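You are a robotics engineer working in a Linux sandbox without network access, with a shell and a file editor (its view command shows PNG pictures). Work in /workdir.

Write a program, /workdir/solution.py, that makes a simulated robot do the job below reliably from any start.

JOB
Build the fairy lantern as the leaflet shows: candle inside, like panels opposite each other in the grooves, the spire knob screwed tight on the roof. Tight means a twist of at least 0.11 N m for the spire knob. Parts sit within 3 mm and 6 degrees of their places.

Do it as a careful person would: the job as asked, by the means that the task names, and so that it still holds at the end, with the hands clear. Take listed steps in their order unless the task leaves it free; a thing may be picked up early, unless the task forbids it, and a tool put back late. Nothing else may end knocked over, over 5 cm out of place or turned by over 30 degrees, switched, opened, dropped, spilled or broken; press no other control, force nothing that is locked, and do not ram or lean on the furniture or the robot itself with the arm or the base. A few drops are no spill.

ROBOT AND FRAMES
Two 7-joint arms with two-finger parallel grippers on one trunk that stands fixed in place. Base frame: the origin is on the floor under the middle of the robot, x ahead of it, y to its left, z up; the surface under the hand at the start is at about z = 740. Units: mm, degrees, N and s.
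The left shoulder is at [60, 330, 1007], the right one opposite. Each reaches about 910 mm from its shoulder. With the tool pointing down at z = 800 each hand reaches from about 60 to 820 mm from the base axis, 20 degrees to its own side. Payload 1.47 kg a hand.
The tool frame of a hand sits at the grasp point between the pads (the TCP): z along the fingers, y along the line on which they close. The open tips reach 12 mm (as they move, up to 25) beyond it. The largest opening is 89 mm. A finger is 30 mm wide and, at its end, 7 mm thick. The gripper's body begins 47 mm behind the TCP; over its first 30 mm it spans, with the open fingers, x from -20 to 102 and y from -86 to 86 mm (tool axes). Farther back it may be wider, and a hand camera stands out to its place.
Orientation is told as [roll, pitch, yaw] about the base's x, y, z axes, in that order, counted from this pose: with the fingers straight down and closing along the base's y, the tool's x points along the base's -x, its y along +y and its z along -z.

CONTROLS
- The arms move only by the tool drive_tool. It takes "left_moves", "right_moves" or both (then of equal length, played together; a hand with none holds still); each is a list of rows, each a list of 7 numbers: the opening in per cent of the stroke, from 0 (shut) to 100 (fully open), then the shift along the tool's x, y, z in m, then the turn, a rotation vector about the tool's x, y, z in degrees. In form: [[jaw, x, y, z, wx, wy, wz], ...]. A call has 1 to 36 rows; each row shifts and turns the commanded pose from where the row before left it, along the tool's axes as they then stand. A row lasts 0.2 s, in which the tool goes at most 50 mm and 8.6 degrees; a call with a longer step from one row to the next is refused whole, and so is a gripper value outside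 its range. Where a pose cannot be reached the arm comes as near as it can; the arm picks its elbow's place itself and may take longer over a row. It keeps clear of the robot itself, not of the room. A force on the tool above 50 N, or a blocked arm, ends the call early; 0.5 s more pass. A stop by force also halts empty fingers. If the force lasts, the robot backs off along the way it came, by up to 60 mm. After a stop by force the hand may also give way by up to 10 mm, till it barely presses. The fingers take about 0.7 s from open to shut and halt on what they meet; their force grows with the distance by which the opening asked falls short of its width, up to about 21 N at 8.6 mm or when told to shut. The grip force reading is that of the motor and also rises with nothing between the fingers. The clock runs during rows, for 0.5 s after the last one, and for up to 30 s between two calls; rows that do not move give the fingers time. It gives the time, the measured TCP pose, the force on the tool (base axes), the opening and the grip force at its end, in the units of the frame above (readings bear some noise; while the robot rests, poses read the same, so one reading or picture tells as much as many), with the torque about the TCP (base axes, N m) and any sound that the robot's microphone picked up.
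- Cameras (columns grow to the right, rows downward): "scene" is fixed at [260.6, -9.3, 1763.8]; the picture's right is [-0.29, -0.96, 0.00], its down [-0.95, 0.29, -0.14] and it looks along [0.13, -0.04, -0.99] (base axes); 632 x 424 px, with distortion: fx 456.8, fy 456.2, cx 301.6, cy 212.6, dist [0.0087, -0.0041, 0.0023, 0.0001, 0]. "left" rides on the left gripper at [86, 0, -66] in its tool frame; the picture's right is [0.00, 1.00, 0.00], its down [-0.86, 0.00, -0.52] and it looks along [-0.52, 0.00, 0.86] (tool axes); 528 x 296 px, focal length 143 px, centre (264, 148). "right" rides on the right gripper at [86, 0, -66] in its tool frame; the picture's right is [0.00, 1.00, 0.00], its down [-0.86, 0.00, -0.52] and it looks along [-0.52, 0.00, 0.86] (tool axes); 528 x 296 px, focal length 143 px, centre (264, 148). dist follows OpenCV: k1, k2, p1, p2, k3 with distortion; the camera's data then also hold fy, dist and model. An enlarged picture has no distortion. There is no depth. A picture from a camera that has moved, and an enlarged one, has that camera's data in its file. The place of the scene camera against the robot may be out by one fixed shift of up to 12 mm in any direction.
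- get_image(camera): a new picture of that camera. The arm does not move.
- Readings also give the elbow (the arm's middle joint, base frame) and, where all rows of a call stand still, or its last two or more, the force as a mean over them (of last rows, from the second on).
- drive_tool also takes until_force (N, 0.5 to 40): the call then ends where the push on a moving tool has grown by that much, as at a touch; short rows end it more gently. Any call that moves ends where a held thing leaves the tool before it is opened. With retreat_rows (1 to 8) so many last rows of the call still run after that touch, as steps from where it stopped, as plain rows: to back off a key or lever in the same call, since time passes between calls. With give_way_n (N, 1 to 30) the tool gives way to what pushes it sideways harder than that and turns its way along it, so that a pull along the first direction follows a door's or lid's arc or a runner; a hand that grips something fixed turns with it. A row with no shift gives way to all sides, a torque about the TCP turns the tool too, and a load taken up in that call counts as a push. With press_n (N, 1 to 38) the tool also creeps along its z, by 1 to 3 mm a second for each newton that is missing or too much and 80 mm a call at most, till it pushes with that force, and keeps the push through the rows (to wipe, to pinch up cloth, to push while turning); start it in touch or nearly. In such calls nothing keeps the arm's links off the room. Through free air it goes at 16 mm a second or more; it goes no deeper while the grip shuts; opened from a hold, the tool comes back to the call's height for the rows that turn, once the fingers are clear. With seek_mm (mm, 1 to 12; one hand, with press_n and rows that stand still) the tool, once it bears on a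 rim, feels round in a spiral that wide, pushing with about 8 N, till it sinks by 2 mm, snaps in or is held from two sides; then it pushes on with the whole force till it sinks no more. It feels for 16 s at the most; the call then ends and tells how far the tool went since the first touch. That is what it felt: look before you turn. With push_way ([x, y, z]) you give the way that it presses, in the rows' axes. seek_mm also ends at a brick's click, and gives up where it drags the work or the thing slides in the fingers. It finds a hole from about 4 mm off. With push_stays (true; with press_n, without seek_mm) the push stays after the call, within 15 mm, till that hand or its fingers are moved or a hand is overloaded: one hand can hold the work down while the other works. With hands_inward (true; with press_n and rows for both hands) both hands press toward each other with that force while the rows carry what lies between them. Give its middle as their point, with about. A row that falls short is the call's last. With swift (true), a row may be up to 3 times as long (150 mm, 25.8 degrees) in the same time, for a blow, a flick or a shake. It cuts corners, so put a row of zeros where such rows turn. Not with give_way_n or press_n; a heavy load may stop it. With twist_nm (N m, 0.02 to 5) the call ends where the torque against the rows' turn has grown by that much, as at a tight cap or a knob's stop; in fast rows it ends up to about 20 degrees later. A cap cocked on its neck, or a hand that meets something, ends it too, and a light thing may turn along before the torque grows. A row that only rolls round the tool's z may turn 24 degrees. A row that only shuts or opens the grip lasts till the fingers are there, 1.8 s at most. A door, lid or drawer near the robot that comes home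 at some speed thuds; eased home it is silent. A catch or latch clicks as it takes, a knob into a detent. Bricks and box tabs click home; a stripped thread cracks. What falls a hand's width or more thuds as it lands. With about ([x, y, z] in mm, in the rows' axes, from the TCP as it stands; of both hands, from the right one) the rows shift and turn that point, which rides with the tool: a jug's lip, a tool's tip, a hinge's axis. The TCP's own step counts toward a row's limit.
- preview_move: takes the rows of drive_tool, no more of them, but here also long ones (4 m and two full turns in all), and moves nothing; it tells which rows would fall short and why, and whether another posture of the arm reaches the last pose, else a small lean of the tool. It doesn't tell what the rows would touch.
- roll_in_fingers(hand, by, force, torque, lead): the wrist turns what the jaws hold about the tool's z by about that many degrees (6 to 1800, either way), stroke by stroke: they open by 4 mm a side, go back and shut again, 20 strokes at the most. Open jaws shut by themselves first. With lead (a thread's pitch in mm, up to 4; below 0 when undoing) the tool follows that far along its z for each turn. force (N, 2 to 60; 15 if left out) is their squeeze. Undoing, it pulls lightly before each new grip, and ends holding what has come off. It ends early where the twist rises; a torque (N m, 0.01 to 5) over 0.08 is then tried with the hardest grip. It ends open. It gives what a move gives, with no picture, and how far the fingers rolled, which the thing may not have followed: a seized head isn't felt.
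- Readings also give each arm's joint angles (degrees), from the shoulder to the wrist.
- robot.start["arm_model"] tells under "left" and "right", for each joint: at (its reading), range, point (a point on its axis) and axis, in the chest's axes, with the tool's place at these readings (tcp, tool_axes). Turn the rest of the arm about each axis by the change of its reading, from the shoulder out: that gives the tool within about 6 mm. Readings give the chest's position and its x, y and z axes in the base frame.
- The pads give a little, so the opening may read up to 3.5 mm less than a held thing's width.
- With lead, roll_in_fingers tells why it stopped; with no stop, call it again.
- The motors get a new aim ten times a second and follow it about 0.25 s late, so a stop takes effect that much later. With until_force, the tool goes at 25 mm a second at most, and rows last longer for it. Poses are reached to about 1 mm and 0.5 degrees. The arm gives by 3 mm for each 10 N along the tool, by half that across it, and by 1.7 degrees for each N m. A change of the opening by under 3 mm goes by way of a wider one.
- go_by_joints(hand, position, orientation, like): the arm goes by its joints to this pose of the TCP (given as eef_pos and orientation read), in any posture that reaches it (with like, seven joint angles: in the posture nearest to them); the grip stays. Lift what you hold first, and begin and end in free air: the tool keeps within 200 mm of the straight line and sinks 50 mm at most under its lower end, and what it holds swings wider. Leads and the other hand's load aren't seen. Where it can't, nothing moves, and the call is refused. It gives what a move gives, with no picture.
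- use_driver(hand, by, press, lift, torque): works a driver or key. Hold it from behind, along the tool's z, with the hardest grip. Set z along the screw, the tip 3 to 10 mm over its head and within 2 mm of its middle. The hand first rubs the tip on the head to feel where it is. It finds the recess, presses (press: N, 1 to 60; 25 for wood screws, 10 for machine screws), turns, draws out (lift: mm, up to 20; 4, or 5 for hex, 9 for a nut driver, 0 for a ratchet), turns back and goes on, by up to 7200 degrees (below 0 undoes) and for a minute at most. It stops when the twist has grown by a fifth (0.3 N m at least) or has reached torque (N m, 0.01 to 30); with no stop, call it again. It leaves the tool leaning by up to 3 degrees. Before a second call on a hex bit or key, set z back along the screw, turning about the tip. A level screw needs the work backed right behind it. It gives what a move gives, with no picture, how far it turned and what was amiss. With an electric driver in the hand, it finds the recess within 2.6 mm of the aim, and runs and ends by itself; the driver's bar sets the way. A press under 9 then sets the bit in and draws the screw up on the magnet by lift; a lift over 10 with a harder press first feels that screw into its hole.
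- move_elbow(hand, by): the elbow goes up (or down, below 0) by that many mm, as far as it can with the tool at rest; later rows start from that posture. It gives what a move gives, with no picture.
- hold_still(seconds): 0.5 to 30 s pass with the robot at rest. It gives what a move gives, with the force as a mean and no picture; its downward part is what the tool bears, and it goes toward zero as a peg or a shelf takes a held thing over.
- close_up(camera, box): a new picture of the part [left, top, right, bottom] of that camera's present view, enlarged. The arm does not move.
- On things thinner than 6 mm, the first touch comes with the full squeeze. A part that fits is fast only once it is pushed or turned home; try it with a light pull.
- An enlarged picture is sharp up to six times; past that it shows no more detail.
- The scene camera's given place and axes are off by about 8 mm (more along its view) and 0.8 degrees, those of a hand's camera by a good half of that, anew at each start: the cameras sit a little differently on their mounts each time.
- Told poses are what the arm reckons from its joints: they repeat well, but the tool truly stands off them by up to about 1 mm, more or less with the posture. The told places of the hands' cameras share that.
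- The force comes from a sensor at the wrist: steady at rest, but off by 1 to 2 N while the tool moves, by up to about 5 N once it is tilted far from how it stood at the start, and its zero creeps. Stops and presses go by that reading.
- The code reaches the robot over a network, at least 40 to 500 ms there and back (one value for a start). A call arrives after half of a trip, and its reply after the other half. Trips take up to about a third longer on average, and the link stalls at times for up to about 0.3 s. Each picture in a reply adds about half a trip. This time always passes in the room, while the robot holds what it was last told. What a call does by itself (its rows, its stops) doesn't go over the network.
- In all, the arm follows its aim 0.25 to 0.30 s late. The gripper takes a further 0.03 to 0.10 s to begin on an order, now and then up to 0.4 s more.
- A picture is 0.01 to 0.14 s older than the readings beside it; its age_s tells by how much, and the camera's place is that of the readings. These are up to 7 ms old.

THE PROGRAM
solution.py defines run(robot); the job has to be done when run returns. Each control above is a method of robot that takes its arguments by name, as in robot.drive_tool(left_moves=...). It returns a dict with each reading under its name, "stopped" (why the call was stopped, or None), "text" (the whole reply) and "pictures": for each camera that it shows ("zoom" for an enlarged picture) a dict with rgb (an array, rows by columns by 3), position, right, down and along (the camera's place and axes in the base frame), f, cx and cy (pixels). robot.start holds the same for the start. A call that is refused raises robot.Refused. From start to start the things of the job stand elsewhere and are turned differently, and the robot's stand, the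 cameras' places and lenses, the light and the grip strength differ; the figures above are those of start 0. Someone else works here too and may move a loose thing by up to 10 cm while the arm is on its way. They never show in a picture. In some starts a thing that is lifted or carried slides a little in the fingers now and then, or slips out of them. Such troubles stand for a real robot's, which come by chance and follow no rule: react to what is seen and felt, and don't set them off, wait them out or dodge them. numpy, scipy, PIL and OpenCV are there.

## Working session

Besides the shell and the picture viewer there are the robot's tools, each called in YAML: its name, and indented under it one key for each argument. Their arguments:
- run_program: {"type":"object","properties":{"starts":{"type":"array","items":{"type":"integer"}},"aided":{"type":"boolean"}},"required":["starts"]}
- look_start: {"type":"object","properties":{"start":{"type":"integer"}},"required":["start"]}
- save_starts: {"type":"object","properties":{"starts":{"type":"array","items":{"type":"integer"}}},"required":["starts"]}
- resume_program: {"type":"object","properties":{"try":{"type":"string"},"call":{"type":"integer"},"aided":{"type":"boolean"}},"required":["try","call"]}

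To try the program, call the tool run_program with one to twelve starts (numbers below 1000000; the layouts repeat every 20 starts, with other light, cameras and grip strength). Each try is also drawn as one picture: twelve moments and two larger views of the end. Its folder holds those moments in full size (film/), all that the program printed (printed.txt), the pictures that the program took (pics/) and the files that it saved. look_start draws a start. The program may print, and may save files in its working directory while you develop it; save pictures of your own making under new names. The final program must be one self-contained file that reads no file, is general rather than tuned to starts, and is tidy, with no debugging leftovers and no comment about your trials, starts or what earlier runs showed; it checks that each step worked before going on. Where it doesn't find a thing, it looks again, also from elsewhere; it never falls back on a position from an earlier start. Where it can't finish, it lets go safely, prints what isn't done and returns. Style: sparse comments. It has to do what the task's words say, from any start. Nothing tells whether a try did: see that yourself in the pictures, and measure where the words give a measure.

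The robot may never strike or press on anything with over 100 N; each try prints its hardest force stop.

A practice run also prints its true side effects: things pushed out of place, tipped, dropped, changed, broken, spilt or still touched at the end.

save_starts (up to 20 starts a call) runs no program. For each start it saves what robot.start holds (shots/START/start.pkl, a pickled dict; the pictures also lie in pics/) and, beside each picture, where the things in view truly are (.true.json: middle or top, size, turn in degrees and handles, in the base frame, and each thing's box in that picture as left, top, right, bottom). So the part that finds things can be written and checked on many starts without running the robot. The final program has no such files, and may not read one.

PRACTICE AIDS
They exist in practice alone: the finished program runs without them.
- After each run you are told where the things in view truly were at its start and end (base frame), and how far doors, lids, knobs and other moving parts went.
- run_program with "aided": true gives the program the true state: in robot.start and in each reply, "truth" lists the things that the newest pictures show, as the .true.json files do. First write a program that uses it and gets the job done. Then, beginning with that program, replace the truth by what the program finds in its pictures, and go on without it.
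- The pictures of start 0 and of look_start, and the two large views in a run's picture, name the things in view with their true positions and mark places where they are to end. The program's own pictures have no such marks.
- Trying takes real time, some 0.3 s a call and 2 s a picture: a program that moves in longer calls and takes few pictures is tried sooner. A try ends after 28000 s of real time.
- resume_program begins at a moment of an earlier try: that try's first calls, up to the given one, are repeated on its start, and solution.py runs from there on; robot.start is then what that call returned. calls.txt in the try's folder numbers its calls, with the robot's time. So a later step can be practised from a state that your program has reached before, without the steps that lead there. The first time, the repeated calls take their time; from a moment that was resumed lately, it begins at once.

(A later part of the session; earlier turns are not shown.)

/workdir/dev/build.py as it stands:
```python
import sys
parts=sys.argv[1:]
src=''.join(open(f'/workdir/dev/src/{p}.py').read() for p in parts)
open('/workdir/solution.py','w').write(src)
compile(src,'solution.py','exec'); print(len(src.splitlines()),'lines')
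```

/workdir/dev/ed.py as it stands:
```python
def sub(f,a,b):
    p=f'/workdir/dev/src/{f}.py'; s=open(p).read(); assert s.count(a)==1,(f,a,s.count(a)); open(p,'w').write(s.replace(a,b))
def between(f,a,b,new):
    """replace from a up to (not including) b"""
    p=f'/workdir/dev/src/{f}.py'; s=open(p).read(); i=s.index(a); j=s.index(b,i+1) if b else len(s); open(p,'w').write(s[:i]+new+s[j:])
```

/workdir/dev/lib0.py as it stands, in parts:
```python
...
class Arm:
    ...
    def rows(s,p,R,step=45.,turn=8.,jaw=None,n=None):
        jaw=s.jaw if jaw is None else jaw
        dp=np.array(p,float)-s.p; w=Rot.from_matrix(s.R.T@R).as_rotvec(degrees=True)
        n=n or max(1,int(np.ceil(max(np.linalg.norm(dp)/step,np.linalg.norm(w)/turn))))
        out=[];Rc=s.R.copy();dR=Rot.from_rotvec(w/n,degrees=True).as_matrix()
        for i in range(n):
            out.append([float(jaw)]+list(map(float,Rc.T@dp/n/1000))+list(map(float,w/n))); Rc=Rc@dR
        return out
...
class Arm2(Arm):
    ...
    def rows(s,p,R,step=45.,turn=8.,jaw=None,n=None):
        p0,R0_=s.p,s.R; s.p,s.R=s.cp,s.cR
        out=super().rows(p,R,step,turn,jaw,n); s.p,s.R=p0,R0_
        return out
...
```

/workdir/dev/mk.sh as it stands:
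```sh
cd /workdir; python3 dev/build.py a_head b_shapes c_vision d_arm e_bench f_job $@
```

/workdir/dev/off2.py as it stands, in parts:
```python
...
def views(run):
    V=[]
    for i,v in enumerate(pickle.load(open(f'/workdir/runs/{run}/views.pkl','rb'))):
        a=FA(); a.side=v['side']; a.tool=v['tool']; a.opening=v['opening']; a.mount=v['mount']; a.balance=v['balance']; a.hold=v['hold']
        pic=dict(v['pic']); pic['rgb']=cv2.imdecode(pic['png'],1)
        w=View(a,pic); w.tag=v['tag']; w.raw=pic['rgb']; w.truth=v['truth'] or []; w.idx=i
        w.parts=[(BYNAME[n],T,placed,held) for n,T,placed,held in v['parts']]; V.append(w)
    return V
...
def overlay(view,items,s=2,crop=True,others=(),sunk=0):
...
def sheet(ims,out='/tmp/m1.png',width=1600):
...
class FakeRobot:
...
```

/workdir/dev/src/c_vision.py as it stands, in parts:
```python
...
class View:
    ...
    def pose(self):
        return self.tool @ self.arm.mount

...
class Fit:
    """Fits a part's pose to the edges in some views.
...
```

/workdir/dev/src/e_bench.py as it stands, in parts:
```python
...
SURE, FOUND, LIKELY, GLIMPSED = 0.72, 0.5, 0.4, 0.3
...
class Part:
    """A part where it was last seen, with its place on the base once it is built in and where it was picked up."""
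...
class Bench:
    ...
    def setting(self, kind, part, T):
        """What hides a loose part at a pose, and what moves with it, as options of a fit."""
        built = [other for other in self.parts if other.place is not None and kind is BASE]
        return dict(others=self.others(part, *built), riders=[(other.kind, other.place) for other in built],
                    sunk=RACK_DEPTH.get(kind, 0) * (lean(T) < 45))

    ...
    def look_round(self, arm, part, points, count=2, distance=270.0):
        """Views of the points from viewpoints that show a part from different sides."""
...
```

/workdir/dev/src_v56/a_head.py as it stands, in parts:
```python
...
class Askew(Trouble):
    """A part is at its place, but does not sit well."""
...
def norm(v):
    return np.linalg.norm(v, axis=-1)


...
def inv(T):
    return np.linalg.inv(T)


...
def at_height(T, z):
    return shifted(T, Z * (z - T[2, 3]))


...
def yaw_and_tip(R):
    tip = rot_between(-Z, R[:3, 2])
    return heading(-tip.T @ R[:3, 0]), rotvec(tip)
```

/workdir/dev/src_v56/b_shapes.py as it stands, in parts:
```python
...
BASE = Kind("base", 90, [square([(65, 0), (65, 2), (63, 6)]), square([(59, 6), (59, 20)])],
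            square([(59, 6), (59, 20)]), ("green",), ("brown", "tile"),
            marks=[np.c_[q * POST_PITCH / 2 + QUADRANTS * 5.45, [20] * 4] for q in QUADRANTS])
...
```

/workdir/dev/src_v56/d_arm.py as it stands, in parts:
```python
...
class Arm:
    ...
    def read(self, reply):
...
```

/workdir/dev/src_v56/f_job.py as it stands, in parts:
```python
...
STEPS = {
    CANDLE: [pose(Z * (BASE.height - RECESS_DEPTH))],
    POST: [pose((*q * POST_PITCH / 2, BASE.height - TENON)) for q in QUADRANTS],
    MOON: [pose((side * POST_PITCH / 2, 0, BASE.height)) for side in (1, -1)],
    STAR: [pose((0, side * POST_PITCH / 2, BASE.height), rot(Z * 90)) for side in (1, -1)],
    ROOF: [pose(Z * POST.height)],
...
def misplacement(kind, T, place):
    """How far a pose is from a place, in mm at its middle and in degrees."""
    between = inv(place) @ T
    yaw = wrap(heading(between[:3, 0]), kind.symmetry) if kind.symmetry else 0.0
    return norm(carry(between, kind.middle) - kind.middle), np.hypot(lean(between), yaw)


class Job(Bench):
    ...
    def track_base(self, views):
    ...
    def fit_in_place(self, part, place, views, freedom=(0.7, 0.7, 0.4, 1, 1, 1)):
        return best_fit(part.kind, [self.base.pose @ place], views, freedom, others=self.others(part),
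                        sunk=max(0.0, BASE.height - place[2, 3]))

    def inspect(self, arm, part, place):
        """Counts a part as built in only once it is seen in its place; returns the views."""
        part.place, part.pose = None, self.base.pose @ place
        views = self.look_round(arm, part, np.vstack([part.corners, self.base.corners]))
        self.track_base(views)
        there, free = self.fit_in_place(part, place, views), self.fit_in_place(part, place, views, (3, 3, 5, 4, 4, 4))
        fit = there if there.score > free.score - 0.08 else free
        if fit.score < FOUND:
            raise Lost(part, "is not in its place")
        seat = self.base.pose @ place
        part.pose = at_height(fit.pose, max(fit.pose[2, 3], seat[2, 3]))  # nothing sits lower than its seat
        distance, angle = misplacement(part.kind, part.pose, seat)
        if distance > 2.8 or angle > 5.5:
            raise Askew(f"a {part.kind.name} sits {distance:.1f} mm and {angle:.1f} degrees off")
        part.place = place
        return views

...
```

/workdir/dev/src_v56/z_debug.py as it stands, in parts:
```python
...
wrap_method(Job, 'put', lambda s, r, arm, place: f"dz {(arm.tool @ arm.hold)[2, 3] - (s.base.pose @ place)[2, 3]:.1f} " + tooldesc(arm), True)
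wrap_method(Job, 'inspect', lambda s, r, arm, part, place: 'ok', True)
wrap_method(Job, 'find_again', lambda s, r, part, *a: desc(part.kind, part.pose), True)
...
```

```bash
cd /workdir; sed -n '8,41p;125,140p;162,172p' runs/058_start2002/log.txt | cut -c1-190
```

```text
[ 40    69]    fit base views [6, 7, 8, 9, 10, 11, 12, 13] sc 0.88 [86 88 88 88 89 87 86 88] seen 5664 moved [ 5.6  3.3 -0.2 -0.   0.   0.3] [444.9 -64.8 761.2] lean 0.0 yaw 0.0 
[ 40    69]    fit base views [6, 7, 8, 9, 10, 11, 12, 13] sc 0.88 [86 88 88 89 89 87 85 88] seen 5664 moved [ 0.  0.  0. -0.  0.  0.] [444.9 -64.8 761. ] lean 0.0 yaw 0.0 
[ 40    69] calibrate right [-4.5  1.6  1.8] [-0.3 -0.2 -0.3] bal [1.0499999523162842, 1.0, 0.9599999785423279] 
[ 64   106]    fit base views [14, 15, 16, 17, 18, 19, 20, 21] sc 0.82 [83 88 87 86 81 82 86 63] seen 5348 moved [-1.9  0.5  3.2  0.  -0.  -0.1] [443.  -64.3 764.2] lean 0.0 yaw -0.0 
[ 64   106]    fit base views [14, 15, 16, 17, 18, 19, 20, 21] sc 0.76 [84 88 87 86 67 48 86 61] seen 5350 moved [-0.1 -0.1  0.1 -0.  -0.  -0. ] [442.9 -64.3 761.1] lean 0.0 yaw -0.1 
[ 64   106]    fit base views [14, 15, 16, 17, 18, 19, 20, 21] sc 0.89 [89 90 89 89 88 89 89 86] seen 5354 moved [-1.6  0.5  2.7  0.  -0.  -0. ] [443.4 -64.2 763.8] lean 0.0 yaw 0.0 
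[ 64   106]    fit base views [14, 15, 16, 17, 18, 19, 20, 21] sc 0.88 [89 90 89 89 88 87 88 87] seen 5356 moved [ 0.1 -0.   0.4  0.  -0.   0. ] [443.5 -64.3 761.4] lean 0.0 yaw 0.0 
[ 64   106] calibrate left [  5.7   1.9 -11.1] [ 0.1  0.2 -0.3] bal [1.0499999523162842, 1.0, 0.9800000190734863] 
[ 64   106] take_stock 
      base [443.5 -64.3 761.4] lean 0
      roof [ 471.9 -246.9  784.6] lean 0
      post [329.6  93.2 816.9] lean 0
      post [538.2  91.9 821.3] lean 1
      post [399.4  92.8 818. ] lean 0
      post [469.1  91.8 819.1] lean 0
      moon panel [536.6 193.1 808.6] lean 3
      moon panel [325.8 194.2 803. ] lean 3
      star panel [467.1 193.6 807.3] lean 3
      star panel [396.9 194.8 805.8] lean 3
      spire knob [ 361.9 -233.4  769.8] lean 1
      candle [299.9  27.5 782.9] lean 2 cpu 22.8
[ 64   106] plan candle cost 21.9 left at [299.9  27.5 782.9] pitch 0 w 37 -> [ 0.  0. 14.] 
[ 70   142]    fit candle views [22, 23] sc 0.82 [85 84] seen 331 moved [-2.8  1.6 -4.1  1.4 -1.3  0. ] [297.   29.  778.9] lean 0.5 yaw -0.0 
[ 70   142] plan candle cost 26.8 left at [297.   29.  778.9] pitch 0 w 37 -> [ 0.  0. 14.] 
[ 72   147]    fit candle views [22, 23, 24] sc 0.81 [85 83 80] seen 493 moved [ 0.2 -0.1  0.   0.3  0.2  0. ] [297.2  28.9 779. ] lean 0.4 yaw 0.0 
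[ 75   153] seize left tcp [297.5  29.1 788.6] yaw 90 tip [0.3 0.2] w 36.8 F [ 0.3 -0.2  0.4] Mz 0.0 J [ 50   4   2 146   0  30 -38] 
[ 78   159] track_load slid 0.1 [443.4 -64.7 812.2] lean 0.3 yaw 89.8  
[ 78   159]    fit base views [25] sc 0.85 [87] seen 430 moved [ 0.8 -0.7 -0.1 -0.   0.   0.1] [444.3 -65.  761.3] lean 0.0 yaw 0.1 
[ 80   162]    drive 6 {'until_force': 6.0} STOPPED left tcp [444.6 -65.  802.6] yaw 180 tip [ 0.2 -0.3] w 36.8 F [0.2 0.1 0.7] Mz 0.0 J [ 53  28  -8 109   5  44  43]
[ 80   162] put dz 1.1 left tcp [444.6 -65.  802.6] yaw 180 tip [ 0.2 -0.3] w 36.8 F [0.2 0.1 0.7] Mz 0.0 J [ 53  28  -8 109   5  44  43] 
[ 86   171]    fit base views [26, 27] sc 0.87 [88 88] seen 1321 moved [-1.1  0.3  0.5  0.   0.  -0. ] [443.1 -64.7 761.9] lean 0.0 yaw 0.1 
[ 86   171]    fit candle views [26, 27] sc 0.84 [88 87] seen 224 moved [-0.  -0.5  0.1  0.1  0.1 -0. ] [443.1 -65.2 792.4] lean 0.1 yaw 0.1 
[ 86   171]    fit candle views [26, 27] sc 0.84 [88 87] seen 223 moved [ 0.1 -0.6  0.4  0.3  0.5  0. ] [443.2 -65.2 792.7] lean 0.6 yaw 0.1 
[ 86   171] inspect ok 
[235   442] plan star panel cost 13.3 left at [465.2 195.7 805.4] pitch 0 w 3 -> [  0.  -42.5  20. ] 
[237   446]    fit star panel views [66, 67, 68] sc 0.84 [84 85 87] seen 454 moved [ 0.1  0.  -0.  -0.  -0.   0. ] [465.2 195.8 805.4] lean 3.8 yaw 0.0 
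[240   452] seize left tcp [463.4 196.1 838.4] yaw 90 tip [-0.2 -4.1] w 3.2 F [2.6 0.3 0.3] Mz 0.1 J [  4   1  15 140  -3  35 -69] 
[243   459] track_load slid 3.1 [ 444.3 -106.8  969.1] lean 0.4 yaw -90.0  
[245   461] track_load slid 0.0 [ 444.4 -106.8  945.4] lean 0.3 yaw -90.1  
[245   461]    fit base views [70] sc 0.81 [82] seen 1251 moved [-1.9  0.6  0.2 -0.   0.  -0.1] [442.9 -64.1 761.6] lean 0.0 yaw -0.1 
[247   469]    drive 30 {'until_force': 6.0} STOPPED left tcp [ 444.1 -106.6  854.5] yaw -0 tip [-0.2 -0.2] w 3.2 F [-0.2  0.3  0.6] Mz 0.0 J [  23   31   31   98  -19   55 -119]
[247   469] put dz -2.7 left tcp [ 444.1 -106.6  854.5] yaw -0 tip [-0.2 -0.2] w 3.2 F [-0.2  0.3  0.6] Mz 0.0 J [  23   31   31   98  -19   55 -119] 
[255   482]    fit base views [71, 72] sc 0.76 [80 73] seen 2309 moved [-0.   0.1  0.7  0.   0.   0.2] [442.9 -64.  762.1] lean 0.0 yaw 0.1 
[255   482]    fit star panel views [71, 72] sc 0.48 [74 37] seen 290 moved [-0.4 -0.   0.   0.  -0.1 -0. ] [ 442.9 -106.9  821.6] lean 0.1 yaw 90.0 
[255   482]    fit star panel views [71, 72] sc 0.65 [48 74] seen 351 moved [-2.  -0.3  4.6  0.6  0.9 -0.1] [ 443.2 -108.5  826.1] lean 1.0 yaw 89.9 
[255   482] TROUBLE in inspect : a star panel sits 5.0 mm and 1.1 degrees off
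[259   488]    fit base views [73, 74] sc 0.73 [74 73] seen 2208 moved [-0.1 -1.1  0.8  0.   0.  -0.3] [442.8 -65.1 762.2] lean 0.0 yaw -0.2 
[259   488] look_over ok 
[259   488] plan star panel cost 27.5 right at [ 443.2 -108.5  826.1] pitch 0 w 3 -> [ 0.  42.5 20. ] 
[266   503]    fit star panel views [75, 76] sc 0.80 [81 86] seen 217 moved [ 0.5 -4.6 -4.5 -0.5 -1.  -0.3] [ 447.8 -108.1  821.6] lean 0.1 yaw 89.6 
[304   582] track_load slid 0.0 [ 445.2 -106.6  945.5] lean 0.1 yaw -90.1  
[304   582]    fit base views [87] sc 0.79 [79] seen 1199 moved [-1.8  0.4  0.3 -0.   0.   0. ] [443.3 -64.2 761.7] lean 0.0 yaw -0.0 
[306   591]    drive 30 {'until_force': 6.0} STOPPED left tcp [ 443.4 -107.   854.7] yaw 0 tip [ 0.  -0.1] w 3.2 F [-0.1  0.4  0.9] Mz -0.01 J [  27   30   26   98  -16   55 -121]
[306   591] put dz -2.9 left tcp [ 443.4 -107.   854.7] yaw 0 tip [ 0.  -0.1] w 3.2 F [-0.1  0.4  0.9] Mz -0.01 J [  27   30   26   98  -16   55 -121] 
[314   604]    fit base views [88, 89] sc 0.74 [79 69] seen 2210 moved [-0.2 -0.   0.4  0.   0.   0.1] [443.1 -64.3 761.8] lean 0.0 yaw 0.1 
[314   604]    fit star panel views [88, 89] sc 0.54 [73 46] seen 290 moved [-0.3 -0.   0.1  0.  -0.2 -0.1] [ 443.2 -107.1  821.4] lean 0.2 yaw 90.1 
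[314   604]    fit star panel views [88, 89] sc 0.67 [57 74] seen 347 moved [-1.5  0.2  3.8  0.2  0.7  0.3] [ 442.9 -108.2  825.1] lean 0.7 yaw 90.4 
[314   604] TROUBLE in inspect : a star panel sits 4.1 mm and 0.8 degrees off
[320   612]    fit base views [90, 91] sc 0.73 [73 74] seen 2759 moved [ 0.  -1.1  1.1  0.   0.  -0.2] [443.1 -65.3 762.5] lean 0.0 yaw -0.1 
[320   612] look_over ok 
[320   612] plan star panel cost 27.9 right at [ 442.9 -108.2  825.1] pitch 0 w 3 -> [  0.  -42.5  20. ] 
```

```bash
cd /workdir; cat > /tmp/c4.py <<'EOF'
import sys
exec(open('/workdir/dev/off2.py').read())
runs=['058_start2002']+sorted(r.split('/')[-2] for r in glob.glob('/workdir/runs/054_*/views.pkl'))[:7]
part_=int(sys.argv[1]); rows=[]
def judge(J,part,place,vs):
    there, free = J.fit_in_place(part, place, vs), J.fit_in_place(part, place, vs, (3, 3, 5, 4, 4, 4))
    fit = there if there.score > free.score - 0.08 else free
    seat=J.base.pose@place
    d=misplacement(part.kind,at_height(fit.pose, max(fit.pose[2, 3], seat[2, 3])),seat)
    return there.score,free.score,d[0],misplacement(part.kind,free.pose,seat)[0]
for run in runs[part_::2]:
    V=views(run); J=Job(FakeRobot(int(run.split('start')[1])%20))
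    i=0
    while i<len(V)-1:
        if V[i].tag=='inspect' and V[i+1].tag=='inspect':
            vs=V[i:i+2]; i+=2; v=vs[0]
            J.parts=[Part(k,T) for k,T,placed,held in v.parts]; J.base=J.parts[0]; J.board_z=751.
            part=None
            for p,(k,T,pl,h) in list(zip(J.parts,v.parts))[1:]:
                q=min(STEPS[k],key=lambda q:norm((J.base.pose@q)[:3,3]-T[:3,3]))
                if pl: p.place=q
                elif norm((J.base.pose@q)[:3,3]-T[:3,3])<0.01: part,place=p,q
            if part is None: continue
            try: J.track_base(vs)
            except Trouble: continue
            a=judge(J,part,place,vs); sh=[]
            for w in vs:
                fit=Fit(BASE,J.base.pose,[w],[1.5,1.5,1.5,.2,.2,.3],spread=1.5,**J.setting(BASE,J.base,J.base.pose))
                if fit.score>FOUND: w.tool=J.base.pose@inv(fit.pose)@w.tool
                sh.append(norm(fit.moved[:3]))
            b=judge(J,part,place,vs); rows.append(a+b)
            if max(a[2],b[2])>1.5 or min(a[0],b[0])<.62: print(run,v.idx,v.arm.side,part.kind.name,np.round(a,2).tolist(),np.round(b,2).tolist(),np.round(sh,1),flush=True)
        else: i+=1
print(len(rows),np.round(np.mean(rows,0),3).tolist(),np.round(np.median(rows,0),3).tolist())
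EOF
time (python3 /tmp/c4.py 0 > /tmp/o0.txt 2>&1 & python3 /tmp/c4.py 1 > /tmp/o1.txt 2>&1; wait); cat /tmp/o0.txt /tmp/o1.txt
```

```text
058_start2002 71 left star panel [0.49, 0.66, 5.72, 5.72] [0.55, 0.66, 3.93, 3.93] [0.5 1.1]
058_start2002 88 left star panel [0.54, 0.67, 4.45, 4.45] [0.58, 0.67, 2.12, 2.12] [0.8 1. ]
46 [0.764, 0.777, 0.65, 1.206, 0.77, 0.778, 0.545, 0.883] [0.774, 0.78, 0.407, 0.837, 0.779, 0.782, 0.429, 0.801]
054_start1404 71 left star panel [0.59, 0.73, 1.36, 1.75] [0.73, 0.76, 1.05, 1.37] [0.8 1.2]
44 [0.763, 0.772, 0.51, 0.851, 0.766, 0.772, 0.452, 0.812] [0.769, 0.775, 0.492, 0.854, 0.771, 0.776, 0.386, 0.806]
real	1m26.855s
user	2m42.903s
sys	0m1.524s
```

```bash
cd /workdir; cat > /tmp/c5.py <<'EOF'
exec(open('/workdir/dev/off2.py').read())
V=views('058_start2002'); J=Job(FakeRobot(2)); ims=[]
for i in (71,):
    vs=V[i:i+2]; v=vs[0]
    J.parts=[Part(k,T) for k,T,placed,held in v.parts]; J.base=J.parts[0]; J.board_z=751.
    for p,(k,T,pl,h) in list(zip(J.parts,v.parts))[1:]:
        q=min(STEPS[k],key=lambda q:norm((J.base.pose@q)[:3,3]-T[:3,3]))
        if pl: p.place=q
        elif norm((J.base.pose@q)[:3,3]-T[:3,3])<0.01: part,place=p,q
    J.track_base(vs)
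    for w in vs:
        print(w.pose[:3,3], yaw_and_tip(w.tool))
        it=[(p.kind,p.pose) for p in J.parts if p.place is not None or p in (part,J.base)]
        ims.append(overlay(w,it,s=3,others=it))
sheet(ims,width=2000)
EOF
python3 /tmp/c5.py
```

```text
[ 309.6 -143.6 1052.5] (np.float64(14.7), array([0.1, 0. , 0. ]))
[ 446.2 -102.5 1091.1] (np.float64(-134.9732050744434), array([ 21.3, -21.1,   0. ]))
```

View /tmp/m1.png

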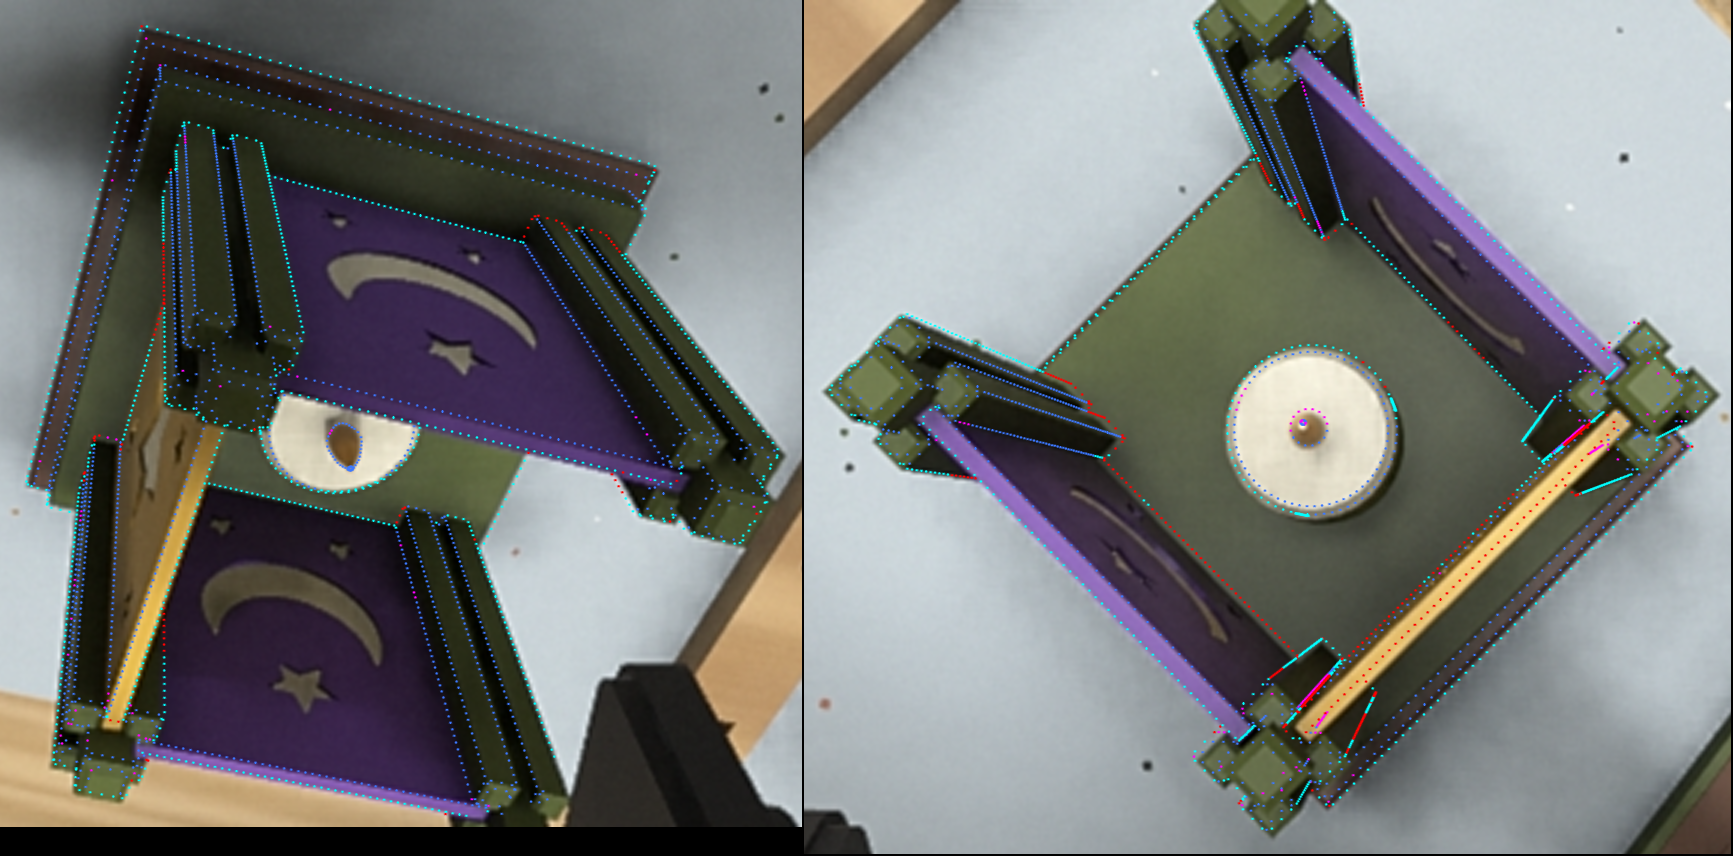

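```bash
cd /workdir; cat > /tmp/e.py <<'EOF'
exec(open('/workdir/dev/ed.py').read())
sub('f_job','''    def inspect(self, arm, part, place):
        """Counts a part as built in only once it is seen in its place; returns the views."""
        part.place, part.pose = None, self.base.pose @ place
        views = self.look_round(arm, part, np.vstack([part.corners, self.base.corners]))
''','''    def inspect(self, arm, part, place, count=2):
        """Counts a part as built in only once it is seen in its place, if need be from more sides; returns the views."""
        part.place, part.pose = None, self.base.pose @ place
        views = self.look_round(arm, part, np.vstack([part.corners, self.base.corners]), count)
''')
sub('f_job','''        if distance > 2.8 or angle > 5.5:
            raise Askew(''','''        if distance > 2.8 or angle > 5.5:
            if count < 4 and distance < 8:
                return self.inspect(arm, part, place, 4)
            raise Askew(''')
sub('f_job','''"""Counts a part as built in only once it is seen in its place, if need be from more sides; returns the views."""''','''"""Counts a part as built in once it is seen in its place, if need be from more sides; returns the views."""''')
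sub('z_debug',"lambda s, r, arm, part, place: 'ok', True)","lambda s, r, arm, part, place, count=2: f'ok {count}', True)")
EOF
python3 /tmp/e.py; sh dev/mk.sh z_debug; cp -r dev/src dev/src_v59
```

```text
1792 lines
```

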